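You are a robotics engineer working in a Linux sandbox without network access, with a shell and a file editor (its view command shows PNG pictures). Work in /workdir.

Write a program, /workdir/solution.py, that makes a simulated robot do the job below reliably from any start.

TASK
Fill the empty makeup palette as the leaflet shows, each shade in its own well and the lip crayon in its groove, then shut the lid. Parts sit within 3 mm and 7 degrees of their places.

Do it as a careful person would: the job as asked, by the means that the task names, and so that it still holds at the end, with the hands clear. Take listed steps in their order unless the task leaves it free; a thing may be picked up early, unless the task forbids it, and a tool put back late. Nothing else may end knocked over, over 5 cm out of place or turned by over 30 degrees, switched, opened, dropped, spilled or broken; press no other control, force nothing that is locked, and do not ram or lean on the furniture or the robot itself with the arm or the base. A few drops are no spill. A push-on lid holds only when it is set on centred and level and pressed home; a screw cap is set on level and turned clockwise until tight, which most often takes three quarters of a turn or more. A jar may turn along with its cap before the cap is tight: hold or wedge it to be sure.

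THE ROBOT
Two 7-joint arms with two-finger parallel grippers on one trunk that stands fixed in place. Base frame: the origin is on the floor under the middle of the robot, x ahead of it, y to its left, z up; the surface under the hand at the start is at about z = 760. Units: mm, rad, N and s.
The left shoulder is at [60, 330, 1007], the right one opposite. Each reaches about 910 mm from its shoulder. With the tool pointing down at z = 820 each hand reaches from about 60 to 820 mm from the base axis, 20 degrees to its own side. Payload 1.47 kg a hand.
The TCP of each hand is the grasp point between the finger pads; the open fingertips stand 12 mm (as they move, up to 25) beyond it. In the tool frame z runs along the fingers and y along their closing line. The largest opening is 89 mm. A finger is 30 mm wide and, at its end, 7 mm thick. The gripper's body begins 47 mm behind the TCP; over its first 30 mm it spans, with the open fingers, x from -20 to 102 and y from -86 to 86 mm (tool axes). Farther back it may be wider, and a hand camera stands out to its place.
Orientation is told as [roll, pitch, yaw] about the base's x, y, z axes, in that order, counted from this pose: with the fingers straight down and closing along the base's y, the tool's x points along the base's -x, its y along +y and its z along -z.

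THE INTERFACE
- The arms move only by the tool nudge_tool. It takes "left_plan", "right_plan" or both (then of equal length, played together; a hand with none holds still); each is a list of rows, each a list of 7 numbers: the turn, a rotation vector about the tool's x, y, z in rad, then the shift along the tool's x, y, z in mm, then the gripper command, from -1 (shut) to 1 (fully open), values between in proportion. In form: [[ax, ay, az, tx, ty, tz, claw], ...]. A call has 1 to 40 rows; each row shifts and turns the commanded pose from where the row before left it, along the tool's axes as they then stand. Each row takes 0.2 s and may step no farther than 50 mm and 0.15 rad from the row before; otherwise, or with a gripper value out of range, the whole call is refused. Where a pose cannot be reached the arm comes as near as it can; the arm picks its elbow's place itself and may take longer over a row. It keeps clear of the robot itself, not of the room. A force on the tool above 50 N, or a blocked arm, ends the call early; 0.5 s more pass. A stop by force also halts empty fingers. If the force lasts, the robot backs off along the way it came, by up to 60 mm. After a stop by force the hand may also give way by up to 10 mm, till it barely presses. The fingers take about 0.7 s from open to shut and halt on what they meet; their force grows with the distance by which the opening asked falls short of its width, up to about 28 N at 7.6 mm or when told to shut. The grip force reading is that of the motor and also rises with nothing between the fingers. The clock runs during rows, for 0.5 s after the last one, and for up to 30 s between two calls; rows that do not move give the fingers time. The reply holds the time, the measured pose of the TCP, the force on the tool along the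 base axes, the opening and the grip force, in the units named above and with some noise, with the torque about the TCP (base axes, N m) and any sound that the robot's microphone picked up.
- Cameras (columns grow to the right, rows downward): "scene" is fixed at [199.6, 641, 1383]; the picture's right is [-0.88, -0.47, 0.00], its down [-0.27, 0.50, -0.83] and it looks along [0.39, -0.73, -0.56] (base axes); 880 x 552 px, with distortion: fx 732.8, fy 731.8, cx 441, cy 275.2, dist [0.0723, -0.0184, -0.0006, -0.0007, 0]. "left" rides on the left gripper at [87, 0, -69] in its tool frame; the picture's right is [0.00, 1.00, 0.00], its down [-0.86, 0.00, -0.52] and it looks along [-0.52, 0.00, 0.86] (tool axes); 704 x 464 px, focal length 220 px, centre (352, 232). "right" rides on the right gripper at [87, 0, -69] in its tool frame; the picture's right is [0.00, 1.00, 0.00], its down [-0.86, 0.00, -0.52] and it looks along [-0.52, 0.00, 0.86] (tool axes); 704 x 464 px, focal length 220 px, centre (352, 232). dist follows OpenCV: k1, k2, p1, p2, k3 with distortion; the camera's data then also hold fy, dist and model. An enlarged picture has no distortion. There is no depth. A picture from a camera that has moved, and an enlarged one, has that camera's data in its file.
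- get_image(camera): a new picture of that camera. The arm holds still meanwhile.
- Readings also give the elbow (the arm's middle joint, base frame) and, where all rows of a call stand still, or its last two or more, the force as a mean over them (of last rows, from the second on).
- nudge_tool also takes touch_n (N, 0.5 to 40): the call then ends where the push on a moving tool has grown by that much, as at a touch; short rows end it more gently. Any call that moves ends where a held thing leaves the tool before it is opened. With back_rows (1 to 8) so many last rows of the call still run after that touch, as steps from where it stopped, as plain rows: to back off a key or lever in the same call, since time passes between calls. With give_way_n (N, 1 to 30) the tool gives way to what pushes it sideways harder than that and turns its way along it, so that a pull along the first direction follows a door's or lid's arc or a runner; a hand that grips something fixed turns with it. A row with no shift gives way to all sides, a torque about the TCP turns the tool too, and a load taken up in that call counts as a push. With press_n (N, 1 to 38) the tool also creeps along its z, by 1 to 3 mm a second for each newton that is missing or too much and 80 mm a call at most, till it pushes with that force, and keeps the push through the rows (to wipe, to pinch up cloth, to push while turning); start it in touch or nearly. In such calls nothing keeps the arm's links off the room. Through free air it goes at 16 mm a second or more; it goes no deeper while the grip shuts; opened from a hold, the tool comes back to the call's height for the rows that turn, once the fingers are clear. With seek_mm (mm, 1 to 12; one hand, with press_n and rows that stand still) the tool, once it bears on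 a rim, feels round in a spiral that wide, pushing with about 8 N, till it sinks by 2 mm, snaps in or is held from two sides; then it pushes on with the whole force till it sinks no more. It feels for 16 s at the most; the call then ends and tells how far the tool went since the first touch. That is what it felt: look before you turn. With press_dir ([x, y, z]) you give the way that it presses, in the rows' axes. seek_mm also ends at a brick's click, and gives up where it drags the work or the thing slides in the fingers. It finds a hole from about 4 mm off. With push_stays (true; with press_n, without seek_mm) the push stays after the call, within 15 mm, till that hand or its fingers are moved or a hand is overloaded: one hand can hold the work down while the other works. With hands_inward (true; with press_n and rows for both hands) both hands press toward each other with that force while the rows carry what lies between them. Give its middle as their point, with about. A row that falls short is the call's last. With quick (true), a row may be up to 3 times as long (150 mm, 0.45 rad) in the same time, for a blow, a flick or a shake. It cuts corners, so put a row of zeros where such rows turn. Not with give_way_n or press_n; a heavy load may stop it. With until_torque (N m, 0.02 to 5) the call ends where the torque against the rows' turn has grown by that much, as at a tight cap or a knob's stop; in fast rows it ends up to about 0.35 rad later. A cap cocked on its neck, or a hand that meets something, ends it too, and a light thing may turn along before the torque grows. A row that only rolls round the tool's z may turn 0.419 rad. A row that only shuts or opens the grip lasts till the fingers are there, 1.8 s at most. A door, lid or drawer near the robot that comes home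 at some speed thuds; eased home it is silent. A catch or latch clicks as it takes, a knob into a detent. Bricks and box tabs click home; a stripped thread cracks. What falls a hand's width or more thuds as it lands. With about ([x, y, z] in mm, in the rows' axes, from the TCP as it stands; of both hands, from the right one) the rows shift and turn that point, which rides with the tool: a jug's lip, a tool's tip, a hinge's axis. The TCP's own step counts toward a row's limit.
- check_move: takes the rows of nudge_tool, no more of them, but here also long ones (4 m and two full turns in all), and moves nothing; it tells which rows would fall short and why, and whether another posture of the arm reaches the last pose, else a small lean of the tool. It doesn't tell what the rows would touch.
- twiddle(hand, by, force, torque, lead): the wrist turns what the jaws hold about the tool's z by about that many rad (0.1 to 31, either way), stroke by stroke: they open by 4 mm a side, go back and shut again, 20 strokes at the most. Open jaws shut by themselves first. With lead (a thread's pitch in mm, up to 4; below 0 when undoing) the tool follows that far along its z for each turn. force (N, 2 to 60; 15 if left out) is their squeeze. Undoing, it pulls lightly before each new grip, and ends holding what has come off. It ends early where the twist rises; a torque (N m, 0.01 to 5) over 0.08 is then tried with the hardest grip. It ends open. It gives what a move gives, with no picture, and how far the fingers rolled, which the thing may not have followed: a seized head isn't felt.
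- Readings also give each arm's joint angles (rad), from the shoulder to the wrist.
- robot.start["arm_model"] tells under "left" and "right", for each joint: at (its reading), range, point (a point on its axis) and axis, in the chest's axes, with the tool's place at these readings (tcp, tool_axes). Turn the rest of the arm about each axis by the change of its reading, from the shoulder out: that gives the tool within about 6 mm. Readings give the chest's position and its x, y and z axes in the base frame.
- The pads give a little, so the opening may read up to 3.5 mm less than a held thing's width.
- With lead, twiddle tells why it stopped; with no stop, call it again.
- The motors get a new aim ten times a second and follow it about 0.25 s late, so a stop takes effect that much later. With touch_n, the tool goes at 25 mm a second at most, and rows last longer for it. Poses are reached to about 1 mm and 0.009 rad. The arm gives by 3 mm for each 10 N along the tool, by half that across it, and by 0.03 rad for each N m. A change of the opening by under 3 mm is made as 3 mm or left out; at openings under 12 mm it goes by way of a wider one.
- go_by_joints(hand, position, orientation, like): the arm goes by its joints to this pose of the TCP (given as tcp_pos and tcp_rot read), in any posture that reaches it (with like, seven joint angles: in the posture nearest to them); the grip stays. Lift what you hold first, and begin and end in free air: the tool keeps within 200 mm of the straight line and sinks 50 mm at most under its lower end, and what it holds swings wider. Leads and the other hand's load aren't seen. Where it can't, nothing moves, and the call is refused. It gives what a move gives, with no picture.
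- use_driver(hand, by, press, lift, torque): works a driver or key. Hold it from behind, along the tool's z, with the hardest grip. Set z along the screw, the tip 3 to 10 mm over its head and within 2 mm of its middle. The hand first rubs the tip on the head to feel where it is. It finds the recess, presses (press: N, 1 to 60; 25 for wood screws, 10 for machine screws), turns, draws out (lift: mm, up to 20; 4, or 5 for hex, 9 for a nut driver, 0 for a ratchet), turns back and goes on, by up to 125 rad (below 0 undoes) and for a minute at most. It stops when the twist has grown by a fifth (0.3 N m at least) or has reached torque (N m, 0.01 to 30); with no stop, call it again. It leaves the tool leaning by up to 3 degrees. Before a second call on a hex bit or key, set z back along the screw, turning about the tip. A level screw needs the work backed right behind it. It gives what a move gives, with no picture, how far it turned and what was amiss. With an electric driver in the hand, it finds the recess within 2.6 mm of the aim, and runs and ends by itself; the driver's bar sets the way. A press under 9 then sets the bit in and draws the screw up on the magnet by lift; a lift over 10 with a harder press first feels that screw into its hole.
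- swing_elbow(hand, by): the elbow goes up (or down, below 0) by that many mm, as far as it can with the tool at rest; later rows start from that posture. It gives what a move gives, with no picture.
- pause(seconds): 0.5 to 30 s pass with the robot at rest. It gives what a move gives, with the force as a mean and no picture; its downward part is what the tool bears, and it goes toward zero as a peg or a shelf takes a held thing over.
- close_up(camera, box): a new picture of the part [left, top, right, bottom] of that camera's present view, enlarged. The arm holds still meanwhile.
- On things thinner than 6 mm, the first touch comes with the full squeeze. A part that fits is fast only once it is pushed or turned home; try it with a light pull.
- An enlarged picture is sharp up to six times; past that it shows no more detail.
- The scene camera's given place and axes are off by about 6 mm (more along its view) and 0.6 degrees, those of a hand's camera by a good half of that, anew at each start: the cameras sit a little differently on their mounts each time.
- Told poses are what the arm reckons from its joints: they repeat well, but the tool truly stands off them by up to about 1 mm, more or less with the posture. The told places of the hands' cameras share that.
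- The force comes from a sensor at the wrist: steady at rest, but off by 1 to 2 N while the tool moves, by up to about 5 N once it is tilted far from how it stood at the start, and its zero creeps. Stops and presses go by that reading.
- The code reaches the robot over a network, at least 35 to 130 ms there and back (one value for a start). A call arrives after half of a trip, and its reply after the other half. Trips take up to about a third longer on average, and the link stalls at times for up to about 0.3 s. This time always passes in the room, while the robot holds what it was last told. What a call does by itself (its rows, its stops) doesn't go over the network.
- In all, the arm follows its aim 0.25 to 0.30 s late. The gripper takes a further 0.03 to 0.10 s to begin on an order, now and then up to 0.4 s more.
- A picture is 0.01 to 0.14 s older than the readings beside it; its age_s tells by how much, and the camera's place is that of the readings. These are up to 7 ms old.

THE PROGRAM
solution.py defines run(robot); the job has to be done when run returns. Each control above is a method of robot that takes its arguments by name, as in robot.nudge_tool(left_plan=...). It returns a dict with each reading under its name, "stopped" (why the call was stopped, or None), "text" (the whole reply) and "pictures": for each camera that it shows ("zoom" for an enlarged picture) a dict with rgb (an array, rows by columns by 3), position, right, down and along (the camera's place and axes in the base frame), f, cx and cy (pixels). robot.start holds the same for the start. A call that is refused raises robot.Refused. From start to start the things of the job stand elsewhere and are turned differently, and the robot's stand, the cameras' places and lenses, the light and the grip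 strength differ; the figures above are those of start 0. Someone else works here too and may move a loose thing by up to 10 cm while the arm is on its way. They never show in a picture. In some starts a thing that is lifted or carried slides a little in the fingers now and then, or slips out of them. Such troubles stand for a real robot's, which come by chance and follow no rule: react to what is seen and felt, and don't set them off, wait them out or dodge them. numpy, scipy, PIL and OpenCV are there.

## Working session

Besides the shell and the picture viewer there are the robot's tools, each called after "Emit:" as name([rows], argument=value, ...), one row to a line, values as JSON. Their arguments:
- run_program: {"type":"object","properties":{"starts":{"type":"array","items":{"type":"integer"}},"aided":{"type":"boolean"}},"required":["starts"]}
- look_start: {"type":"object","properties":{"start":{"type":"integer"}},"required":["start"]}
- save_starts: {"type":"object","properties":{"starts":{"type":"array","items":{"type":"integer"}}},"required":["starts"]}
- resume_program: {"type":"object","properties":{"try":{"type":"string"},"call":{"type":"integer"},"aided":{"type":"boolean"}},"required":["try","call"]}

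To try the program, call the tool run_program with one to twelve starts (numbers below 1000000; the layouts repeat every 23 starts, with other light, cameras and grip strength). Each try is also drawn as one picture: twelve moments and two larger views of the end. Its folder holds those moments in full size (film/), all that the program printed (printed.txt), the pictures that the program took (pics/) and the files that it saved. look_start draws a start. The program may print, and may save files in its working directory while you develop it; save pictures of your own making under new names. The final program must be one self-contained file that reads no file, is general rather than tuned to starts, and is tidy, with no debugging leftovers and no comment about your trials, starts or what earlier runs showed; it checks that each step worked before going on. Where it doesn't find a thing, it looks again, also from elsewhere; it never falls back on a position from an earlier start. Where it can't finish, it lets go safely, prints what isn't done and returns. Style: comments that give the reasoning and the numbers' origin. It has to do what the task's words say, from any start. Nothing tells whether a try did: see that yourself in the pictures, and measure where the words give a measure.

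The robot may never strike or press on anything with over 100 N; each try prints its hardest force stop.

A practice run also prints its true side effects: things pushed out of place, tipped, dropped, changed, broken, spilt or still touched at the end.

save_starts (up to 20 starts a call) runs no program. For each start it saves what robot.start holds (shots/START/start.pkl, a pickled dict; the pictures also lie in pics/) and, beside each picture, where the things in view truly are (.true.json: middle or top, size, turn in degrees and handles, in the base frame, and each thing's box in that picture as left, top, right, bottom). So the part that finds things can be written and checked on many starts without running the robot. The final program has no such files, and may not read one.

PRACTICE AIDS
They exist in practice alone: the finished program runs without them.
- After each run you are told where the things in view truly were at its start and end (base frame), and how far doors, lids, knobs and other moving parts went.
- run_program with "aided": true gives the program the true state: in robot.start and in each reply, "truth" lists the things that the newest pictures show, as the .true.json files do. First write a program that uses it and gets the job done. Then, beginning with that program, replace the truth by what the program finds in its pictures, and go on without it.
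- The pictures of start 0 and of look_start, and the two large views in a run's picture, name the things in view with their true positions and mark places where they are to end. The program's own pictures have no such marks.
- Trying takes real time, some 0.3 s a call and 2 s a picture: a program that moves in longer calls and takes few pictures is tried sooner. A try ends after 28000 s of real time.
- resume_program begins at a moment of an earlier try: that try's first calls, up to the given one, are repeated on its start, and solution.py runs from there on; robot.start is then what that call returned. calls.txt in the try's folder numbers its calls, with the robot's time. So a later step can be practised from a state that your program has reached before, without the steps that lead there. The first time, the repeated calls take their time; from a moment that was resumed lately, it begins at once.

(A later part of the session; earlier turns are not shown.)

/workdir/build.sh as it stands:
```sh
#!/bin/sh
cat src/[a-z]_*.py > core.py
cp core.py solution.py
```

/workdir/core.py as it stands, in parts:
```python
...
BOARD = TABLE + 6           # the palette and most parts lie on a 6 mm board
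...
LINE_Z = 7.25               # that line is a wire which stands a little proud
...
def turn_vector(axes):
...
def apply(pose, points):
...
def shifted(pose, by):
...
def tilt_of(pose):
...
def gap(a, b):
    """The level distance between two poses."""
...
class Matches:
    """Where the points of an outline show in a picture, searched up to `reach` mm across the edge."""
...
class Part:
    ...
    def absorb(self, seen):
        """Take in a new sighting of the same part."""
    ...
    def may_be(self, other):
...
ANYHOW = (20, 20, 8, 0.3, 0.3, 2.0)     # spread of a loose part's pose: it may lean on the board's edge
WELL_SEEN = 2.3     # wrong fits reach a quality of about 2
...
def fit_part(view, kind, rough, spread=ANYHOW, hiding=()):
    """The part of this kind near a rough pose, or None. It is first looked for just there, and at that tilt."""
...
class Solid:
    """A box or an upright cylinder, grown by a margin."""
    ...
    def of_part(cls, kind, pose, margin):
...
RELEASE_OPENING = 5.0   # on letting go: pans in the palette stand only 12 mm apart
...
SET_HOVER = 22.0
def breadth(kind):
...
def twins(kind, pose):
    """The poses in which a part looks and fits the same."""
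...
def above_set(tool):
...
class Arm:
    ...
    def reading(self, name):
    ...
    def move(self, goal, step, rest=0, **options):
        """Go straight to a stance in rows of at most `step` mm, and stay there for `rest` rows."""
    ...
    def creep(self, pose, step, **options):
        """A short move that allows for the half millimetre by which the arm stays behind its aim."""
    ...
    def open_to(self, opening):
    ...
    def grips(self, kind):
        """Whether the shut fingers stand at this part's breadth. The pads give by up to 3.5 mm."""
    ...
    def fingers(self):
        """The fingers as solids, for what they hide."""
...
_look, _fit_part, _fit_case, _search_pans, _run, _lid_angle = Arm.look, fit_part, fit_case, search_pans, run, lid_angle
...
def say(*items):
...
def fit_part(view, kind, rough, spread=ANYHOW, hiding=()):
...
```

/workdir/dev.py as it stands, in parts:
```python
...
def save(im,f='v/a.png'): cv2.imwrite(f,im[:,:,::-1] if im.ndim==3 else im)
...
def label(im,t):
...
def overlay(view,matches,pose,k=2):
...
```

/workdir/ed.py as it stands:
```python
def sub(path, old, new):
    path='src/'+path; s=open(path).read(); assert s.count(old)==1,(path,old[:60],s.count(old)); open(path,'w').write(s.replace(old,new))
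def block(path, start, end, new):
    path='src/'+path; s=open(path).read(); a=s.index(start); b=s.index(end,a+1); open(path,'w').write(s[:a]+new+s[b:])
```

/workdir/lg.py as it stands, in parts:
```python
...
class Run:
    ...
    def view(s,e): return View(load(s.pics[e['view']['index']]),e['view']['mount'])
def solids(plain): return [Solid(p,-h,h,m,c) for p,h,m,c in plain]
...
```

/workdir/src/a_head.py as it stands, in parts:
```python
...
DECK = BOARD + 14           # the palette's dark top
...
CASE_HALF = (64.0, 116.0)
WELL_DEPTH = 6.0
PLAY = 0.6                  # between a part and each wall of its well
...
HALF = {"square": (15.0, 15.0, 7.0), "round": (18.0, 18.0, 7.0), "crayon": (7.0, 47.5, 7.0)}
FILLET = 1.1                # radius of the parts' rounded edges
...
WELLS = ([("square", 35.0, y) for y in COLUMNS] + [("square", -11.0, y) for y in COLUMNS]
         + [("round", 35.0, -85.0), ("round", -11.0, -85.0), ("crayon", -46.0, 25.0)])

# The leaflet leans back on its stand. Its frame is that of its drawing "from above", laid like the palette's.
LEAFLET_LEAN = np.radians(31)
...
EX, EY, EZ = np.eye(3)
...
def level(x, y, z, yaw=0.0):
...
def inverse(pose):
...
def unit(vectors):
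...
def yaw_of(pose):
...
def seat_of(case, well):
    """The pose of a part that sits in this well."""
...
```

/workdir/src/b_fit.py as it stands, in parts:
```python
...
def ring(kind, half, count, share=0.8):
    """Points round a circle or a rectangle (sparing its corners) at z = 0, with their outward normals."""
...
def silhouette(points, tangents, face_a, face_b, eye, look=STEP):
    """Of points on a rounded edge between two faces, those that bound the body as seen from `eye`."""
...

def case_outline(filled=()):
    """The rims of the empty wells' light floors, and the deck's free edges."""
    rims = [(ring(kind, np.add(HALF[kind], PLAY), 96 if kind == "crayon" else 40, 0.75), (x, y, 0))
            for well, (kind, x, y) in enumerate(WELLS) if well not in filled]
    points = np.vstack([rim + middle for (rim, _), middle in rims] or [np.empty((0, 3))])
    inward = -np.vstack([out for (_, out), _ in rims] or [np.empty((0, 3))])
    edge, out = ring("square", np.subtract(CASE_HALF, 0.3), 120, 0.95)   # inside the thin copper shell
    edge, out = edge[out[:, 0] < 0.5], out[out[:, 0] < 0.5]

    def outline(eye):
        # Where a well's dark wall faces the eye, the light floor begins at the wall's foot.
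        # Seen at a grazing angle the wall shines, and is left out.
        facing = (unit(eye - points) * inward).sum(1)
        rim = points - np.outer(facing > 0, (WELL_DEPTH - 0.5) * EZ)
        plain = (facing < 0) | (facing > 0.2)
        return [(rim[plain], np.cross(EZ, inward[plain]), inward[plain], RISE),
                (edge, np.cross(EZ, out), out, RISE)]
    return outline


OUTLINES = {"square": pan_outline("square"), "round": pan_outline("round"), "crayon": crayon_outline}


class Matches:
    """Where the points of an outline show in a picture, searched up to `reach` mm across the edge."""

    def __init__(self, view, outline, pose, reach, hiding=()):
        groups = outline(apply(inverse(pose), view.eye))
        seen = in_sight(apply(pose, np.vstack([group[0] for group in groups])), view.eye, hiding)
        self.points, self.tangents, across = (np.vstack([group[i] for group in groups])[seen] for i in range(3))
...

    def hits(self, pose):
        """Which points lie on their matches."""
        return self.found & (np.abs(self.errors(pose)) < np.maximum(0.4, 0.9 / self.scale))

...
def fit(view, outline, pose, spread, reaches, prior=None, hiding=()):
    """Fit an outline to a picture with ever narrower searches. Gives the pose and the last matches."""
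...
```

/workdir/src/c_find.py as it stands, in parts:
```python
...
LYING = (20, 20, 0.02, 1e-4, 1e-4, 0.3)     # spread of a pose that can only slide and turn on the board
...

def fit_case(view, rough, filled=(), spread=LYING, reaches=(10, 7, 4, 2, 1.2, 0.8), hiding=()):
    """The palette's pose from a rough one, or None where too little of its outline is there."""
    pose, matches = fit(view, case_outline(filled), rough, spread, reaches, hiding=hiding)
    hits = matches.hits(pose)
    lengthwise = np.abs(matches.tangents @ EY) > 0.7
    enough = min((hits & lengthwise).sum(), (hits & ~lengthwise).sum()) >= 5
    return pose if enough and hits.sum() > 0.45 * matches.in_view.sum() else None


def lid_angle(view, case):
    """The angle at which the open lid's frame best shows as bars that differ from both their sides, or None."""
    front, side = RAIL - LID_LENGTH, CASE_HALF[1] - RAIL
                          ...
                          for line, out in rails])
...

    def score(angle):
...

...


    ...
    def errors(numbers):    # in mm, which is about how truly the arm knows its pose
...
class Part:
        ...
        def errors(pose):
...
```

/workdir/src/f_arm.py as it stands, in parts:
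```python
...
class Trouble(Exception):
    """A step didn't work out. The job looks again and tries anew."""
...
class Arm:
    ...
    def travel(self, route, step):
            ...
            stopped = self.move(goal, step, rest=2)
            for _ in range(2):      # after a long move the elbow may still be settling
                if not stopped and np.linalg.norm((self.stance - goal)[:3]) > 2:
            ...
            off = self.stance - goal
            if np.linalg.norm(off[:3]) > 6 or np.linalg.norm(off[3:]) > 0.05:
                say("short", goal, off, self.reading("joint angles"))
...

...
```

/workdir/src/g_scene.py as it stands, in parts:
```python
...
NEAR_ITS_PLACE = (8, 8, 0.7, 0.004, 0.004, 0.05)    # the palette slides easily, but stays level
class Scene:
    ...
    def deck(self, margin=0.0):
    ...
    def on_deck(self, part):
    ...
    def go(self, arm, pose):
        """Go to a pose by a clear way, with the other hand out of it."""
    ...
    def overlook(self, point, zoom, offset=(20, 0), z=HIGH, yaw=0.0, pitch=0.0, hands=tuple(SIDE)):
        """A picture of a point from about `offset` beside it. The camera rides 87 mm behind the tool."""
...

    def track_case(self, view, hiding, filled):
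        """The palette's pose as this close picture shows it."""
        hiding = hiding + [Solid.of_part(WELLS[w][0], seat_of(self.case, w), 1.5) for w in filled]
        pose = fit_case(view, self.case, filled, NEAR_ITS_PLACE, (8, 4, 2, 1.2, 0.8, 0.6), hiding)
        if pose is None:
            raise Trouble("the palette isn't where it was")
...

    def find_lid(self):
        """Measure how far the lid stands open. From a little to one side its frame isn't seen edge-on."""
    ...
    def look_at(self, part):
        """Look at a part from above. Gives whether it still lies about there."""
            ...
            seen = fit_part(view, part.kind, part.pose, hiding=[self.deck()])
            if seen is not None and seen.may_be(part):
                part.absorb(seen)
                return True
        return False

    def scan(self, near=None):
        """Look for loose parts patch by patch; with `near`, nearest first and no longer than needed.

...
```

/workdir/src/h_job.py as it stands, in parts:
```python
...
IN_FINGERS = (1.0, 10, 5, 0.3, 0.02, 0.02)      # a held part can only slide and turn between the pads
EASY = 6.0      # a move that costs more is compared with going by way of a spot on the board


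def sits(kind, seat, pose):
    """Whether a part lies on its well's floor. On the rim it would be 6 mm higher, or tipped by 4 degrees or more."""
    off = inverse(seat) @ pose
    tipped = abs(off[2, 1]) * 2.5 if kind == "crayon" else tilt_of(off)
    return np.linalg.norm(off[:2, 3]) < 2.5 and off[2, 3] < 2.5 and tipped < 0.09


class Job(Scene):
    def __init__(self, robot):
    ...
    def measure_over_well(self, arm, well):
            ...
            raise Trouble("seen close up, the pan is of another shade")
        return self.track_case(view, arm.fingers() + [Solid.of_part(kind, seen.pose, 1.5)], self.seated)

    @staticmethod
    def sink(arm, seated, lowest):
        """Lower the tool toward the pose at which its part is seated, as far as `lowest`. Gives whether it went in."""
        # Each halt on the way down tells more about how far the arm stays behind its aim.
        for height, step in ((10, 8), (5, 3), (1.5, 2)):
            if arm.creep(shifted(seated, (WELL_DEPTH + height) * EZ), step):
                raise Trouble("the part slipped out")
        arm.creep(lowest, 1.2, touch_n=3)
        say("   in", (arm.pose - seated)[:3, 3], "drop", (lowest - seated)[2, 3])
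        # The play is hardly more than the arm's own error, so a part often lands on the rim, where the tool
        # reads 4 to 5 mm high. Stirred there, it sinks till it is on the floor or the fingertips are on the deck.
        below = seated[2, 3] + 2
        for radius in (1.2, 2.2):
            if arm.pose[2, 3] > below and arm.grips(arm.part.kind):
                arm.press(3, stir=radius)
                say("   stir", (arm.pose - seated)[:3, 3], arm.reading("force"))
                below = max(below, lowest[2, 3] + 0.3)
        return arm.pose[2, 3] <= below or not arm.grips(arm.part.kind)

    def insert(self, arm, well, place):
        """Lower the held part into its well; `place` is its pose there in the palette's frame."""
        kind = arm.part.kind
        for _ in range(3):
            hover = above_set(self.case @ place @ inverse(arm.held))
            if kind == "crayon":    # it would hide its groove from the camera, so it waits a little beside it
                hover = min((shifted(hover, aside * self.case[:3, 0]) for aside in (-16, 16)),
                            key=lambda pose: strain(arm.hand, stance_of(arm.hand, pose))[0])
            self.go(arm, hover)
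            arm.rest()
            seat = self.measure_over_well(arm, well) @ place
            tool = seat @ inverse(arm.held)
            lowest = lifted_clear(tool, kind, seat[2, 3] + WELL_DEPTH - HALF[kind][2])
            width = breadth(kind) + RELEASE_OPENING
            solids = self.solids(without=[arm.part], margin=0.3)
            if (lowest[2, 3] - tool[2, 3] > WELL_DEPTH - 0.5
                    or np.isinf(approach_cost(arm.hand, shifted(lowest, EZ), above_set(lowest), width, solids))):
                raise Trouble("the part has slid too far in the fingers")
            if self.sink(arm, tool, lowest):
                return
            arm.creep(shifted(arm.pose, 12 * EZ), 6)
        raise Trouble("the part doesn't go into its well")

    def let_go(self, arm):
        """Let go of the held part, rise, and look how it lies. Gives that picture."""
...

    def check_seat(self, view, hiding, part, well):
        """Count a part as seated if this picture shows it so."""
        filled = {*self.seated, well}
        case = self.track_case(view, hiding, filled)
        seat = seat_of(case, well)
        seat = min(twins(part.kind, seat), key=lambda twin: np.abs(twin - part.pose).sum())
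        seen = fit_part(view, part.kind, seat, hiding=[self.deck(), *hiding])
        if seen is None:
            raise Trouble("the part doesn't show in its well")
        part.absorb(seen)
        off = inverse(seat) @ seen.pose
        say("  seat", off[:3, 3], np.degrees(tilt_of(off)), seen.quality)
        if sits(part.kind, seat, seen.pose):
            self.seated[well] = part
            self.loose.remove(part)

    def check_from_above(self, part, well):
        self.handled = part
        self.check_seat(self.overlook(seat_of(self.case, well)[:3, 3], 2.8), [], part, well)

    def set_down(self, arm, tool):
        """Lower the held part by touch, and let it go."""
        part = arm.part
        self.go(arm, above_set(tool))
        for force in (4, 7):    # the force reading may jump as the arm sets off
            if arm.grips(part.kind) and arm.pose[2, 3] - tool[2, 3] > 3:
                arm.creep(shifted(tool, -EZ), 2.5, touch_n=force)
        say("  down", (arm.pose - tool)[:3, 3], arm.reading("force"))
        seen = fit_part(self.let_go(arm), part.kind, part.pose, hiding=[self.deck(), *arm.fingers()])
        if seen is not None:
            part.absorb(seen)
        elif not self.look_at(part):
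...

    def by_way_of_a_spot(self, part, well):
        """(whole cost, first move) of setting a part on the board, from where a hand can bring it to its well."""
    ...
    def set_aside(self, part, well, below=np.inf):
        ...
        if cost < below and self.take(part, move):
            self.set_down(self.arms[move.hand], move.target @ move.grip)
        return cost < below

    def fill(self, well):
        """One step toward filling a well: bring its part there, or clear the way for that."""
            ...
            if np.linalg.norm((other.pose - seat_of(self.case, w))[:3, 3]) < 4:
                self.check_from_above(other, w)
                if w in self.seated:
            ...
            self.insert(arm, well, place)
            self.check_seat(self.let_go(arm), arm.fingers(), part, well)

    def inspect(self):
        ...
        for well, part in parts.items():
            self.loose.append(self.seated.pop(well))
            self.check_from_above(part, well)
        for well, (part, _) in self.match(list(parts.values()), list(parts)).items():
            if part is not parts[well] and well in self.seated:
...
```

View /workdir/v/a.png

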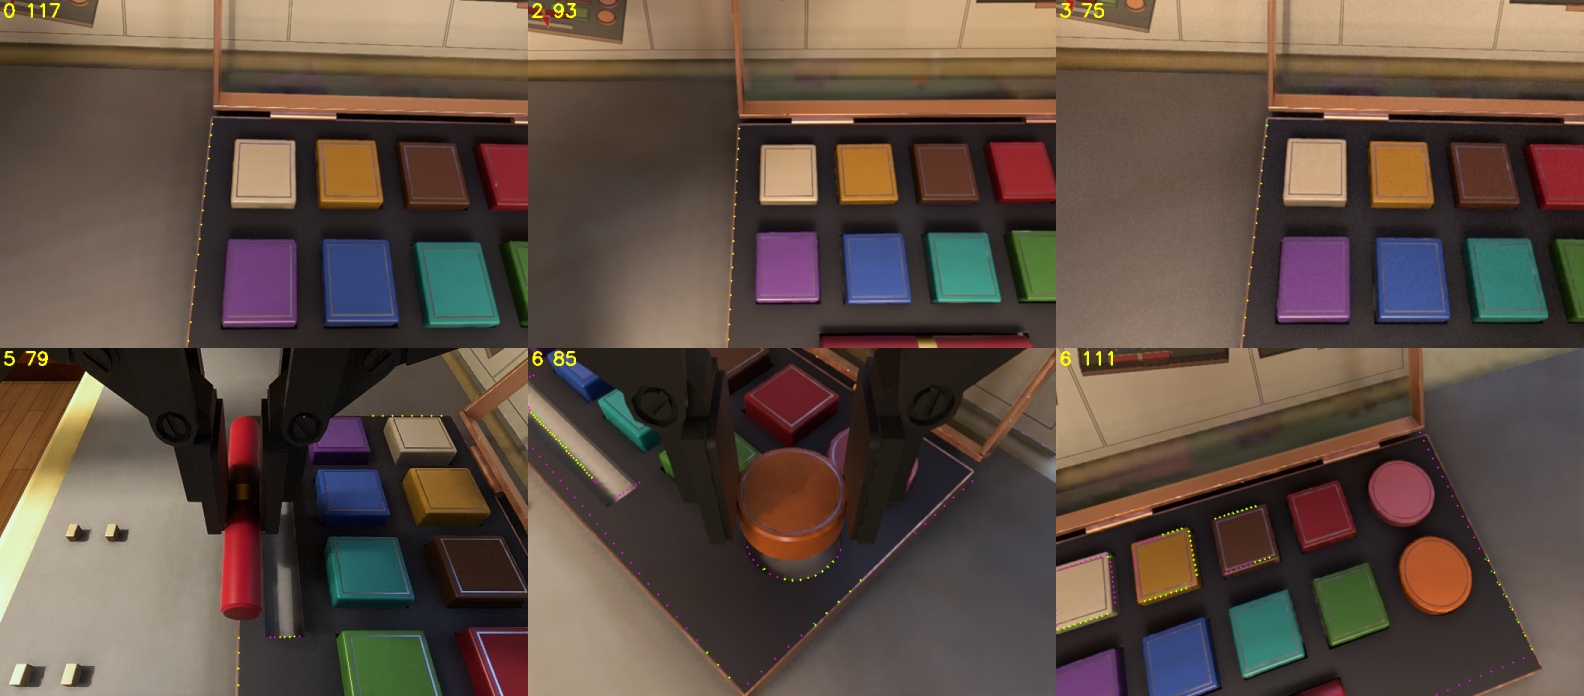

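```bash
cd /workdir && python3 - <<'EOF'
from ed import *
block('b_fit.py','def case_outline(','OUTLINES =','''def case_outline(filled=()):
    """The deck's free edges, the rims of the empty wells' light floors, and the seated pans."""
    rings = [ring(kind, np.add(HALF[kind], 0 if well in filled else PLAY), 96 if kind == "crayon" else 40, 0.75)
             for well, (kind, _, _) in enumerate(WELLS)]
    points = np.vstack([rim + (x, y, 0) for (rim, _), (_, x, y) in zip(rings, WELLS)])
    inward = -np.vstack([out for _, out in rings])
    wells = np.concatenate([np.full(len(rim), well) for well, (rim, _) in enumerate(rings)])
    empty = ~np.isin(wells, list(filled))
    pan = ~empty & (wells != CRAYON_WELL) & (np.arange(len(wells)) % 2 == 0)    # they have play, so count for less
    along = np.cross(EZ, inward)
    tops = points + FILLET * inward + (2 * HALF["square"][2] - WELL_DEPTH - FILLET) * EZ
    edge, out = ring("square", np.subtract(CASE_HALF, 0.3), 120, 0.95)   # inside the thin copper shell
    edge, out = edge[out[:, 0] < 0.5], out[out[:, 0] < 0.5]

    def outline(eye):
        # Where a well's dark wall faces the eye, the light floor begins at the wall's foot.
        # Seen at a grazing angle the wall shines, and is left out.
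        facing = (unit(eye - points) * inward).sum(1)
        rim = points - np.outer(facing > 0, (WELL_DEPTH - 0.5) * EZ)
        plain = empty & ((facing < 0) | (facing > 0.2))
        foot = pan & (facing < -0.1)
        return [(edge, np.cross(EZ, out), out, RISE),
                (rim[plain], along[plain], inward[plain], RISE),
                (points[foot], along[foot], inward[foot], STEP),
                silhouette(tops[pan], along[pan], -inward[pan], np.tile(EZ, (pan.sum(), 1)), eye)]
    return outline


''')
sub('b_fit.py','''    def hits(self, pose):
        """Which points lie on their matches."""
        return self.found & (np.abs(self.errors(pose)) < np.maximum(0.4, 0.9 / self.scale))''','''    def hits(self, pose, within=0.4):
        """Which points lie on their matches."""
        return self.found & (np.abs(self.errors(pose)) < np.maximum(within, 0.9 / self.scale))''')
sub('a_head.py','''("crayon", -46.0, 25.0)])
''','''("crayon", -46.0, 25.0)])
CRAYON_WELL = 10
''')
block('c_find.py','def fit_case(','def lid_angle(','''def fit_case(view, rough, filled=(), spread=LYING, reaches=(10, 7, 4, 2, 1.2), hiding=()):
    """The palette's pose from a rough one, or None where too little of its outline is there."""
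    hiding = [*hiding, *(Solid.of_part(WELLS[well][0], seat_of(rough, well), -0.3) for well in filled)]
    pose, matches = fit(view, case_outline(filled), rough, spread, reaches, hiding=hiding)
    hits = matches.hits(pose, PLAY + 0.2 if filled else 0.4)
    lengthwise = np.abs(matches.tangents @ EY) > 0.7
    enough = min((hits & lengthwise).sum(), (hits & ~lengthwise).sum()) >= 10
    return pose if enough and hits.sum() > 0.5 * matches.in_view.sum() else None


''')
EOF
./build.sh; cat > t_g.py <<'EOF'
from lg import *
import sys
from multiprocessing import Pool
T={'022_start4':(716,-74.5,182.5),'023_start0':(637,-20,0),'023_start1':(712.5,-55,179),'023_start2':(537,79.5,0),'023_start3':(637.5,29.5,0),'023_start5':(537,-70,0),'023_start6':(638.5,-119.5,0)}
def job(name):
    r=Run(name); x,y,a=T[name]; true=level(x,y,DECK,np.radians(a)); rng=np.random.default_rng(0); out=[]; seen=set()
    for i,e in enumerate(r.log):
        if e['what']!='case' or not e['view'] or 'calib' in e['by']: continue
        v=r.view(e); n=len(e['filled']); hid=solids(e['hiding'][:len(e['hiding'])-n]) if 'track' in e['by'] else []
        if n==11: seen=set(range(11))
        filled=set(e['filled'])|(seen if name[-1] in '35' else set())
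        if seen and name[-1] not in '35' and n<11: continue
        res=[]
        for k in range(3):
            rough=true@level(*rng.uniform(-4,4,2),0,rng.uniform(-.025,.025)) if k else true
            p=core._fit_case(v,rough,filled,e['spread'],(8,5,3,2,1.2,1.0),hid)
            d=None if p is None else inverse(true)@p
            res.append(np.full(4,np.nan) if p is None else np.r_[d[:3,3],np.degrees(yaw_of(d))])
        out.append((i,e['by'],len(filled),np.array(res)))
    return name,out
with Pool(7) as p:
    for name,out in p.map(job,T):
        A=np.array([o[3] for o in out]); print(name,len(out),'none',np.isnan(A[...,0]).sum(0),'sd',np.nanstd(A[:,0],0),'max',np.nanmax(np.abs(A),(0,1)))
        for o in out:
            if np.isnan(o[3]).any() or np.ptp(o[3],axis=0).max()>0.8: print('    ',o[0],o[1],o[2],o[3][:,(0,1,3)].round(1).tolist())
EOF
nproc; time python3 t_g.py 2>&1 | cut -c1-170 | head -50
```

```text
2
022_start4 43 none [0 0 0] sd [1.56 0.61 0.39 0.32] max [3.35 1.34 1.13 2.66]
     73 track_case/check_seat 9 [[-3.0, 0.2, 0.1], [1.1, 0.1, -2.7], [-3.0, 0.2, 0.1]]
     123 track_case/check_seat 11 [[-2.1, -1.0, 0.3], [-2.1, -1.0, 0.3], [-2.0, 0.4, 0.2]]
     141 track_case/check_seat 11 [[-2.5, -0.1, 0.1], [-2.1, -0.0, 0.1], [-2.3, -0.1, 0.1]]
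023_start0 26 none [0 0 0] sd [0.36 0.5  0.35 0.17] max [1.11 1.66 0.93 0.52]
     100 track_case/measure_over_well 8 [[0.3, -0.5, -0.3], [-0.6, -0.9, 0.3], [0.3, -0.6, -0.3]]
023_start1 35 none [0 0 0] sd [0.52 0.4  0.43 0.13] max [1.69 1.55 0.98 0.89]
     93 track_case/measure_over_well 10 [[-1.1, 1.1, 0.3], [-1.1, 1.1, 0.3], [-1.1, 0.2, 0.3]]
     96 track_case/check_seat 11 [[-1.5, 1.1, 0.2], [-1.1, 0.9, 0.2], [-1.7, 1.3, 0.2]]
023_start2 23 none [0 0 0] sd [0.66 0.63 0.35 0.14] max [1.6  1.65 1.   0.45]
     80 track_case/measure_over_well 8 [[0.7, 0.6, -0.0], [1.2, 0.6, -0.2], [-0.0, 0.6, 0.4]]
023_start3 98 none [0 0 0] sd [0.6  0.39 0.45 0.13] max [1.46 1.37 1.15 0.4 ]
     68 track_case/check_seat 10 [[0.3, -0.2, 0.2], [-0.7, -0.1, -0.0], [0.3, -0.2, 0.2]]
     75 track_case/check_seat 11 [[1.3, 0.3, -0.1], [1.3, 0.3, -0.1], [1.1, -0.0, 0.1]]
     79 track_case/check_seat 11 [[0.6, 0.0, -0.0], [0.4, -0.1, 0.0], [1.2, 0.0, 0.2]]
     91 track_case/check_seat 11 [[1.3, 0.3, -0.0], [0.7, 0.2, 0.1], [0.7, -0.1, 0.2]]
     99 track_case/check_seat 11 [[1.4, 0.3, -0.0], [1.3, -0.0, 0.2], [1.4, 0.3, -0.0]]
     103 track_case/check_seat 11 [[1.2, 0.3, -0.2], [0.6, 0.2, 0.0], [0.6, -0.0, 0.0]]
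     111 track_case/check_seat 11 [[1.1, 0.3, -0.2], [1.0, -0.0, 0.1], [1.1, -0.0, 0.2]]
     115 track_case/check_seat 11 [[1.2, 0.5, -0.2], [0.5, 0.2, -0.0], [0.6, 0.1, 0.1]]
     135 track_case/check_seat 11 [[1.0, 0.4, -0.2], [0.5, 0.3, 0.0], [1.0, 0.1, 0.2]]
     147 track_case/check_seat 11 [[1.2, 0.3, -0.1], [1.0, -0.1, 0.1], [1.1, 0.1, -0.0]]
     156 track_case/check_seat 11 [[1.3, 0.3, -0.2], [1.3, 0.2, -0.1], [1.1, -0.1, 0.1]]
     160 track_case/check_seat 11 [[1.3, 0.2, -0.1], [0.5, -0.0, -0.0], [0.5, -0.0, -0.0]]
     168 track_case/check_seat 11 [[1.1, 0.5, -0.2], [0.4, 0.2, -0.0], [0.4, 0.3, -0.0]]
     172 track_case/check_seat 11 [[0.5, 0.4, 0.0], [0.3, 0.2, -0.0], [0.5, 0.4, 0.0]]
     176 track_case/check_seat 11 [[1.1, 0.5, -0.2], [1.1, 0.0, 0.2], [1.1, 0.1, 0.2]]
     180 track_case/check_seat 11 [[1.0, 0.5, -0.2], [0.4, 0.2, -0.0], [1.1, 0.5, -0.2]]
     184 track_case/check_seat 11 [[1.3, 0.2, -0.1], [1.1, -0.0, 0.1], [1.3, 0.2, 0.0]]
     188 track_case/check_seat 11 [[0.5, 0.2, 0.0], [1.0, -0.2, 0.2], [0.6, 0.1, 0.0]]
     196 track_case/check_seat 11 [[1.5, 0.3, -0.1], [0.7, 0.0, 0.0], [0.8, -0.0, 0.1]]
     212 track_case/check_seat 11 [[1.3, 0.2, -0.1], [1.1, -0.0, 0.1], [1.4, 0.0, 0.3]]
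023_start5 146 none [0 0 0] sd [0.31 0.46 0.34 0.1 ] max [1.24 1.17 1.03 0.53]
     107 track_case/check_seat 11 [[-0.9, -0.2, -0.3], [-0.9, -0.3, -0.3], [-1.0, -0.6, -0.2]]
     121 track_case/check_seat 11 [[-0.8, 0.0, -0.3], [-0.9, -0.4, -0.2], [-1.0, -0.3, -0.2]]
023_start6 32 none [0 0 0] sd [0.84 0.42 0.33 0.19] max [2.17 1.6  0.98 0.48]
     149 track_case/check_seat 11 [[-0.4, -0.7, -0.3], [0.9, -0.7, -0.5], [-0.3, -0.7, -0.3]]
     165 track_case/check_seat 11 [[0.7, -0.6, -0.1], [0.7, -0.5, -0.1], [0.5, -0.1, -0.1]]
real	0m56.585s
user	1m40.066s
sys	0m1.444s
```

```bash
cd /workdir && python3 - <<'EOF'
from ed import *
sub('g_scene.py','''        hiding = hiding + [Solid.of_part(WELLS[w][0], seat_of(self.case, w), 1.5) for w in filled]
        pose = fit_case(view, self.case, filled, NEAR_ITS_PLACE, (8, 4, 2, 1.2, 0.8, 0.6), hiding)
''','''        pose = fit_case(view, self.case, filled, NEAR_ITS_PLACE, (8, 5, 3, 2, 1.2, 1.0), hiding)
''')
block('h_job.py','    def check_seat(','    def set_down(','''    def check_seat(self, view, hiding, part, well):
        """Count a part as seated or as loose, as this picture shows it."""
        case = self.track_case(view, hiding, {*self.seated, well})
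        seat = min(twins(part.kind, seat_of(case, well)), key=lambda twin: np.abs(twin - part.pose).sum())
        hiding = [self.deck(), *hiding]
        # A pan's tilt is less surely seen than whether its whole outline fits a level pose.
        seen = None if part.kind == "crayon" else fit_part(view, part.kind, seat, IN_WELL, hiding)
        if seen is None or seen.quality < 2.6 or not sits(part.kind, seat, seen.pose):
            say("  not level", seen and seen.quality)
            seen = fit_part(view, part.kind, seat, hiding=hiding)
        if self.seated.pop(well, None):
            self.loose.append(part)
        if seen is None:
            raise Trouble("the part doesn't show in its well")
        part.absorb(seen)
        off = inverse(seat) @ seen.pose
        say("  seat", well, off[:3, 3], np.degrees(tilt_of(off)), seen.quality)
        if sits(part.kind, seat, seen.pose):
            self.seated[well] = part
            self.loose.remove(part)

    def check_from_aside(self, part, well):
        """Look at a well aslant, where a part that stands too high shows out of place."""
        self.handled, seat = part, seat_of(self.case, well)[:3, 3]
        self.check_seat(self.overlook(seat, 3.6, offset=(20, 160 if seat[1] < 0 else -160)), [], part, well)

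''')
sub('h_job.py','self.check_from_above(other, w)','self.check_from_aside(other, w)')
sub('h_job.py','''            self.loose.append(self.seated.pop(well))
            self.check_from_above(part, well)
''','''            self.check_from_aside(part, well)
''')
sub('h_job.py','''EASY = 6.0 ''','''IN_WELL = (3, 3, 0.5, 0.005, 0.005, 0.1)        # a seated one is level
EASY = 6.0 ''')
sub('f_arm.py','''            for _ in range(2):      # after''','''            for _ in range(4):      # after''')
sub('f_arm.py','''            if np.linalg.norm(off[:3]) > 6 or''','''            if np.linalg.norm(off[:3]) > (6 if goal[2] < 950 else 15) or''')
EOF
./build.sh; python3 names.py; cat > t_h.py <<'EOF'
from lg import *
for name in ('023_start0','023_start6','023_start3','023_start1'):
    r=Run(name); q=[]
    for i,e in enumerate(r.log):
        if e['what']=='part' and 'check_seat' in e['by'] and e['kind']!='crayon':
            x=core._fit_part(r.view(e),e['kind'],e['rough'],IN_WELL,solids(e['hiding']))
            q.append((round(x.quality,2),round(gap(x.pose,e['rough']),1)) if x else None)
    print(name,[ (float(a[0]),float(a[1])) if a else None for a in q if not a or a[0]<2.8 or a[1]>1.3],len(q))
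EOF
python3 t_h.py; for s in 0 1 2 3 5 6; do echo == $s; grep "TROUBLE\|hidden\|not there\|stop:\|heard\|width" runs/023_start$s/printed.txt | grep -v "palette isn't where" | cut -c1-90; done; grep -h "stir" runs/023*/printed.txt | wc -l;  grep -h "   in " runs/023*/printed.txt | wc -l; grep -h -A1 "stir" runs/023*/printed.txt | grep -A1 "stir.* [2-9]\.[0-9]*\] \[" | head
```

```text
unused []
023_start0 [(3.0, 7.6), (2.54, 0.4), (3.0, 1.4), (3.0, 2.2)] 25
023_start6 [(2.7, 0.8), (3.0, 6.1), (2.59, 0.3), (2.62, 0.7), (2.93, 3.5), (3.0, 1.8), (3.0, 4.0)] 20
023_start3 [(2.78, 0.9), (2.78, 0.6)] 10
023_start1 [(2.74, 0.9)] 20
== 0
  not there
  width 0.0
TROUBLE the grip missed
    stop: stopped in row 12 (right hand): the held thing left the tool; the commanded pose
TROUBLE the right arm was stopped in row 12 (right hand): the held thing left the tool; th
    stop: stopped in row 12 (right hand): the held thing left the tool; the commanded pose
TROUBLE the right arm was stopped in row 12 (right hand): the held thing left the tool; th
    stop: stopped in row 4 (right hand): the held thing left the tool; the commanded pose 
TROUBLE the right arm was stopped in row 4 (right hand): the held thing left the tool; the
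== 1
TROUBLE the part has slid too far in the fingers
    ['heard: click'] 690.7
== 2
TROUBLE the left arm fell short
TROUBLE the left arm fell short
== 3
TROUBLE the left arm fell short
TROUBLE the left arm fell short
== 5
    stop: stopped in row 9 (right hand): the held thing left the tool; the commanded pose 
TROUBLE the right arm was stopped in row 9 (right hand): the held thing left the tool; the
  width 0.0
TROUBLE the grip missed
TROUBLE the right arm fell short
== 6
TROUBLE the left arm fell short
36
73
   stir [ 0.16 -0.06  3.41] [0.0, 0.0, 3.7]
   case [-0.75 -2.41  0.04] [-0.01 -0.   -0.4 ]
--
   stir [-0.07  0.21  3.33] [1.2, -0.2, 2.5]
   case [-0.06 -1.21  0.02] [-0.    0.01  0.13]
```

```bash
cd /workdir && for s in 0 5; do echo == $s; grep -B4 -A7 "width 0\|stop: " runs/023_start$s/printed.txt | grep -v "lid seen\|TROUBLE\|  case\|direct\|seat\|  in \|stir" | cut -c1-110 | head -48; done
```

```text
== 0
  not there
well 2 [ 530.23 -204.79  772.35] [ 0.11 -0.05] False 217.0 234.6
  take right [ 528.49 -202.69  776.89] change [ 1.94 -1.92  4.53] [-1.37 -0.06 -0.33] 2.53
  width 0.0
well 2 [ 523.53 -202.1   771.64] [ 0.11 -0.04] False 217.0 256.4
  take right [ 522.44 -202.38  773.7 ] change [1.11 0.37 2.04] [ 1.21  1.74 -0.65] 2.69
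    stop: stopped in row 12 (right hand): the held thing left the tool; the commanded pose is now the measured
well 2 [622.08 -77.5  786.17] [ 0.11 -0.06] False 217.0 281.3
  take right [621.48 -78.1  787.41] change [ 0.86 -0.04  1.23] [0.18 0.44 0.26] 3.0
  held [ 0.71  0.62 -0.51] [0.34 0.32 0.02] 2.83
--
well 10 [ 534.09 -250.78  772.97] [0. 0.] False 470.0 496.3
  take right [ 533.48 -249.02  772.58] change [ 1.36  1.27 -0.4 ] [-0.49  0.    0.11] 2.95
    stop: stopped in row 12 (right hand): the held thing left the tool; the commanded pose is now the measured
well 10 [574.27   1.4  787.87] [0. 0.] False 536.9 531.5
  take left [574.05   1.1  787.14] change [-0.23 -0.3  -0.73] [-0.19 -0.   -0.  ] 2.54
  held [ 0.34 -0.15 -0.71] [-0.48 -0.   -0.14] 2.46
--
  down [ 0.64 -0.39 -0.15] [-0.3, 0.2, 0.6]
well 1 [541.4  -13.05 773.1 ] [ 0.11 -0.06] False 944.1 927.8
  by spot 2.36 right [ 501.11 -142.21  773.  ]
  take right [671.38 -58.42 781.66] change [-0.25 -0.6   1.43] [-0.11  0.52  0.14] 3.0
    stop: stopped in row 4 (right hand): the held thing left the tool; the commanded pose is now the measured 
well 1 [541.18 -12.69 772.84] [ 0.11 -0.06] False 950.5 979.0
  by spot 1.27 right [ 486.23 -130.21  773.  ]
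  take right [ 588.96 -122.07  786.87] change [1.3  0.93 0.44] [-1.38  1.52 -0.21] 2.93
  down [0.27 0.81 0.33] [0.0, 0.9, 0.6]
well 1 [541.18 -12.69 772.84] [ 0.11 -0.06] False 950.5 999.1
== 5
well 7 [ 443.65 -291.05  771.61] [0.03 0.07] False 261.6 209.6
  take right [ 443.85 -292.17  772.57] change [-0.09  1.14  0.95] [-0.15  0.98 -0.21] 3.0
    stop: stopped in row 9 (right hand): the held thing left the tool; the commanded pose is now the measured 
well 7 [ 513.47 -139.34  786.78] [0.05 0.07] False 265.5 290.4
  take left [ 513.08 -138.76  787.37] change [-0.34  0.62  0.58] [-0.73  0.44  0.35] 2.97
  held [-0.27  1.46 -0.81] [ 0.53 -0.43  0.27] 2.86
--
well 10 [490.65 -40.49 786.27] [0. 0.] False 449.3 414.9
  by spot 7.0 left [436.41  -1.51 773.  ]
  take left [489.63 -42.48 786.38] change [0.96 1.99 0.34] [-0.12 -0.    0.33] 2.89
  width 0.0
well 10 [488.98 -45.05 783.2 ] [0. 0.] False 480.3 487.3
```

```bash
cd /workdir && grep -A22 "^well 10" runs/023_start5/printed.txt | cut -c1-110 | head -30; python3 - <<'EOF'
from lg import *
r=Run('023_start5'); ims=[]
for i,e in enumerate(r.log):
    if e.get('kind')=='crayon' and e['view']['time']<495 and e['result'] and e['result'][0][2,3]>776 and 'measure' not in e['by']:
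        p=e['result'][0]; v=r.view(e); print(i,e['by'],e['view']['time'],p[:3,3],np.degrees(p[2,1]).round(1),round(e['result'][1],2),'rough',e['rough'][:3,3])
        m=Matches(v,crayon_outline,p,1.0,solids(e['hiding'])); ims.append(label(overlay(v,m,p,1),i))
save(np.vstack([np.hstack(ims[:2]),np.hstack(ims[2:4])]))
EOF
```

```text
well 10 [368.16  38.35 772.8 ] [0. 0.] False 351.9 372.6
  direct 2.82 left 26.0
  take left [367.57  38.41 773.14] change [-0.57  0.19  0.34] [-0.23 -0.    0.14] 2.95
  held [-0.44 -0.29  0.86] [ 0.38 -0.    0.02] 2.52
TROUBLE the palette isn't where it was
  down [ 0.6 -0.5  2.1] [0.0, -0.3, 0.7]
  lid seen 120.5 0.87
well 10 [368.11  37.47 773.94] [0. 0.] False 418.7 414.9
  direct 2.82 left 26.0
  take left [368.59  37.41 773.58] change [-0.45  0.17 -0.36] [-0.41  0.    0.08] 2.95
  held [-0.24  0.45 -0.02] [ 0.04 -0.   -0.07] 2.44
   case [0.3  0.14 0.44] [-0.13  0.07 -0.09]
   in [ 0.5  -0.13  2.38] drop 2.09
   stir [1.   0.37 0.98] [-0.9, -0.2, 3.2]
   case [-0.26 -1.02  0.02] [-0.    0.01 -0.01]
  seat [-0.02 -5.72  5.26] 2.2 2.97
well 10 [490.65 -40.49 786.27] [0. 0.] False 449.3 414.9
  direct 7.0 left 26.0
  by spot 7.0 left [436.41  -1.51 773.  ]
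  take left [489.63 -42.48 786.38] change [0.96 1.99 0.34] [-0.12 -0.    0.33] 2.89
  width 0.0
TROUBLE the grip missed
  lid seen 120.0 0.89
well 10 [488.98 -45.05 783.2 ] [0. 0.] False 480.3 487.3
   case [-0.12  0.07  0.34] [-0.02  0.1   0.01]
  seat [ 1.4  -0.23  2.26] 0.05 2.79
TROUBLE the palette isn't where it was
  lid seen 120.25 0.88
   case [2.24 1.51 0.1 ] [ 0.02 -0.04  1.38]
  seat [ 1.62 -0.21 -0.49] 0.81 3.0
88 check_seat/fill 449.3 [490.65 -40.49 786.27] -2.2 2.97 rough [490.58 -46.21 781.02]
89 take/fill 470.4 [489.63 -42.48 786.38] -2.3 2.89 rough [490.65 -40.49 786.27]
92 look_at/recover 487.3 [488.98 -45.05 783.2 ] -0.1 2.76 rough [489.63 -42.48 786.38]
94 check_seat/check_from_above 488.7 [489.12 -45.1  783.61] 0.1 2.79 rough [490.52 -45.34 781.34]
```

View /workdir/v/a.png

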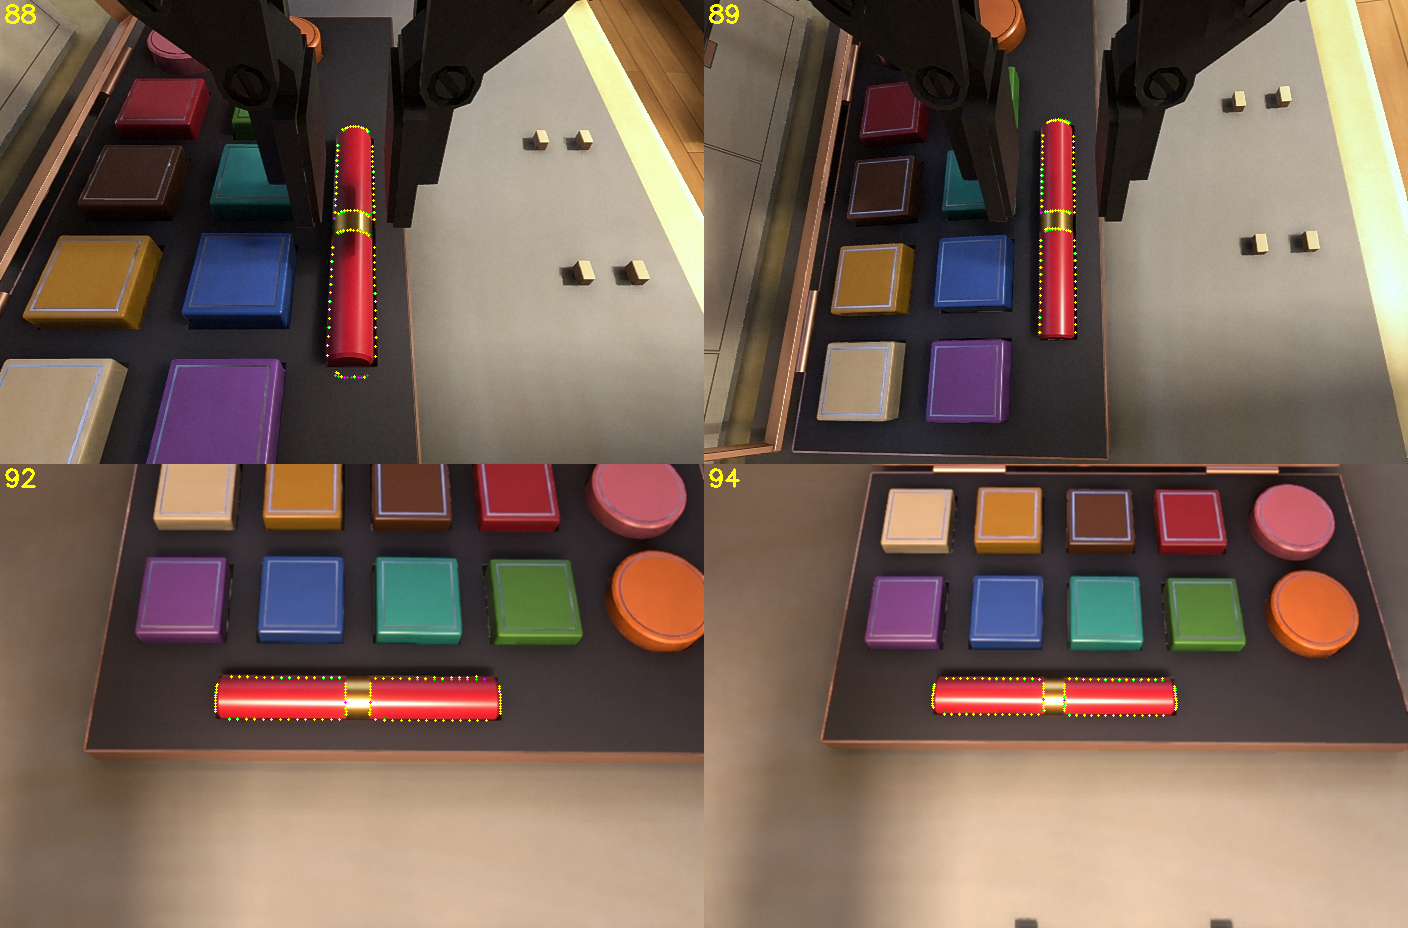

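```bash
cd /workdir && python3 - <<'EOF'
from ed import *
block('h_job.py','def sits(','class Job(','''def sits(kind, seat, pose):
    """Whether both ends of a part lie where they do on its well's floor. On the rim it is 6 mm higher."""
    ends = np.outer((-1, 1), EY) * HALF[kind][1] + LINE_Z * EZ
    return np.linalg.norm(apply(pose, ends) - apply(seat, ends), axis=1).max() < 2.4


''')
block('h_job.py','    def let_go(','    def by_way_of_a_spot(','''    @staticmethod
    def let_go(arm):
        part = arm.part
        part.pose = arm.pose @ arm.held
        arm.open_to(breadth(part.kind) + RELEASE_OPENING)
        arm.part = None
        arm.creep(shifted(arm.pose, SET_HOVER * EZ), 10)

    def check_seat(self, part, well):
        """Count a part as seated or as loose. Seen aslant, one that stands too high shows out of place."""
        self.handled, seen = part, None
        place = seat_of(self.case, well)[:3, 3]
        inward = 1 if place[1] < 0 else -1
        for x, y in ((-90, 0), (-70, 70)) if part.kind == "crayon" else ((20, 160), (-70, -90)):
            view = self.overlook(place, 3.6, (x, y * inward))
            case = self.track_case(view, {*self.seated, well})
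            if case is None:
                continue
            seat = min(twins(part.kind, seat_of(case, well)), key=lambda twin: np.abs(twin - part.pose).sum())
            # Height and tilt are less surely seen than whether the whole outline fits at the floor's height.
            for spread, least in ((IN_WELL, 2.55), (ANYHOW, WELL_SEEN)):
                seen = fit_part(view, part.kind, seat, spread, [self.deck()])
                off = inverse(seat) @ seen.pose if seen else None
                say("  seat", well, *((off[:3, 3], np.degrees(turn_vector(off[:3, :3])), seen.quality) if seen else ()))
                if seen is not None and seen.quality > least and sits(part.kind, seat, seen.pose):
                    part.absorb(seen)
                    if well not in self.seated:
                        self.loose.remove(part)
                        self.seated[well] = part
                    return
        if case is None:
            raise Trouble("the palette isn't where it was")
        if self.seated.pop(well, None):
            self.loose.append(part)
        if seen is None:
            raise Trouble("the part doesn't show in its well")
        part.absorb(seen)

    def set_down(self, arm, tool):
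        """Lower the held part by touch, and let it go."""
        self.go(arm, above_set(tool))
        for force in (4, 7):    # the force reading may jump as the arm sets off
            if arm.grips(arm.part.kind) and arm.pose[2, 3] - tool[2, 3] > 3:
                arm.creep(shifted(tool, -EZ), 2.5, touch_n=force)
        say("  down", (arm.pose - tool)[:3, 3], arm.reading("force"))
        self.let_go(arm)

''')
sub('h_job.py','self.check_from_aside(other, w)','self.check_seat(other, w)')
sub('h_job.py','self.check_from_aside(part, well)','self.check_seat(part, well)')
sub('h_job.py','''            self.check_seat(self.let_go(arm), arm.fingers(), part, well)
''','''            self.let_go(arm)
            self.check_seat(part, well)
''')
sub('h_job.py','''            self.set_down(self.arms[move.hand], move.target @ move.grip)
''','''            self.set_down(self.arms[move.hand], move.target @ move.grip)
            if not self.look_at(part):
                raise Trouble("the part doesn't show where it was set down")
''')
sub('h_job.py','''        return self.track_case(view, arm.fingers() + [Solid.of_part(kind, seen.pose, 1.5)], self.seated)
''','''        case = self.track_case(view, self.seated, arm.fingers())
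        if case is None:
            raise Trouble("the palette isn't where it was")
        return case
''')
block('g_scene.py','    def track_case(','    def find_lid(','''    def track_case(self, view, filled, hiding=()):
        """The palette's pose as this close picture shows it, or None."""
        above = [part for part in self.loose if part.pose[2, 3] > DECK + 4]
        hiding = [*hiding, *(Solid.of_part(part.kind, part.pose, 1.0) for part in above)]
        pose = fit_case(view, self.case, filled, NEAR_ITS_PLACE, (8, 5, 3, 2, 1.2, 1.0), hiding)
        if pose is None:
            say("   no case")
            return None
        e = inverse(self.case) @ pose
        say("   case", e[:3, 3], np.degrees(turn_vector(e[:3, :3])))
        self.case = level(*pose[:2, 3], DECK, yaw_of(pose))
        return level(*pose[:3, 3], yaw_of(pose))

''')
sub('h_job.py','''        if seen is not None and seen.may_be(part):
            part.absorb(seen)
        elif self.look_at(part):    # the lid''','''        if seen is not None and seen.may_be(part):
            part.absorb(seen)
            # Depth is the least sure. What lies neither in a well nor on top of something can't be above the board.
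            sight, excess = part.pose[:3, 3] - view.eye, part.pose[2, 3] - BOARD - HALF[kind][2]
            if 0 < excess < 7 and not self.on_deck(part):
                part.pose = shifted(part.pose, -excess * sight / sight[2])
        elif self.look_at(part):    # the lid''')
EOF
./build.sh; python3 names.py; grep -n "def recover" -A16 src/h_job.py
```

```text
unused []
346:    def recover(self):
347-        """After a step went wrong, look again at all that it may have changed."""
348-        self.empty_hands()
349-        if self.case is not None:
350-            self.find_case()
351-        if self.shades is not None and self.lid > 0.5:
352-            self.find_lid()
353-        part = self.handled
354-        if part in self.loose:
355-            part.pose = level(*part.pose[:2, 3], min(part.pose[2, 3], DECK + 7), yaw_of(part.pose))
356-            if not self.look_at(part):
357-                self.miss(part, part.pose)
358-        self.upset = False
359-
360-    def persist(self, step, done=lambda: True, tries=4):
361-        """Repeat a step until it is done. Gives whether it is."""
362-        for _ in range(tries):
```

Emit:
run_program(starts=[0])

```text
start 0: the program ran to its end; ended at 850 s after 562 calls; force stops 0; side effects: none; picture: runs/024_start0/film.png
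truly, at the start (base frame, mm): refill case middle [637.0, -20.0, 773.0], turned -90.0 degrees; eyeshadow refill middle [731.0, -293.0, 773.0], turned -73.0 degrees; eyeshadow refill middle [468.0, 165.0, 773.0], turned 78.0 degrees; eyeshadow refill middle [528.0, -147.0, 773.0], turned 82.0 degrees; eyeshadow refill middle [474.0, 98.0, 773.0], turned 76.0 degrees; eyeshadow refill middle [538.0, 15.0, 773.0], turned -64.0 degrees; eyeshadow refill middle [570.0, 242.0, 773.0], turned 41.0 degrees; eyeshadow refill middle [668.0, 156.0, 773.0], turned -16.0 degrees; eyeshadow refill middle [721.0, -218.0, 773.0], turned -157.0 degrees; blush refill middle [664.0, 268.0, 769.0], turned -123.0 degrees; blush refill middle [458.0, -115.0, 771.0], turned -6.0 degrees; lip crayon middle [534.0, -250.0, 773.0], turned -24.0 degrees; project board middle [602.0, -20.0, 765.0], turned -90.0 degrees; refill case lid middle [746.0, -20.0, 833.0], turned to 120.0 degrees (shut 0.0, open 120.0)
truly, at the end (base frame, mm): refill case middle [636.0, -20.0, 773.0], turned -90.0 degrees; eyeshadow refill middle [672.0, 68.0, 781.0], turned 0.0 degrees; eyeshadow refill middle [671.0, 26.0, 781.0], turned -90.0 degrees; eyeshadow refill middle [671.0, -17.0, 781.0], turned 90.0 degrees; eyeshadow refill middle [671.0, -58.0, 781.0], turned 89.0 degrees; eyeshadow refill middle [627.0, 68.0, 781.0], turned -90.0 degrees; eyeshadow refill middle [625.0, 26.0, 781.0], turned 0.0 degrees; eyeshadow refill middle [626.0, -17.0, 781.0], turned -1.0 degrees; eyeshadow refill middle [625.0, -59.0, 781.0], turned 180.0 degrees; blush refill middle [670.0, -106.0, 781.0], turned 146.0 degrees; blush refill middle [624.0, -105.0, 781.0], turned -6.0 degrees; lip crayon middle [591.0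, 4.0, 781.0], turned -90.0 degrees; bangle middle [643.0, 413.0, 765.0], turned -77.0 degrees
truly, parts that move: refill case lid turns from 0 (shut) to 120 (open) degrees: 120 at the start, 120 to 120 on the way, 120 at the end; mirror light knob turns from 0 (shut) to 120 (open) degrees: 0 at the start, 0 to 0 on the way, 0 at the end; mirror head turns from 0 (shut) to 180 (open) degrees: 0 at the start, 0 to 0 on the way, 0 at the end
Not done: the lid isn't shut (the last trouble: the lid can't be reached).
```

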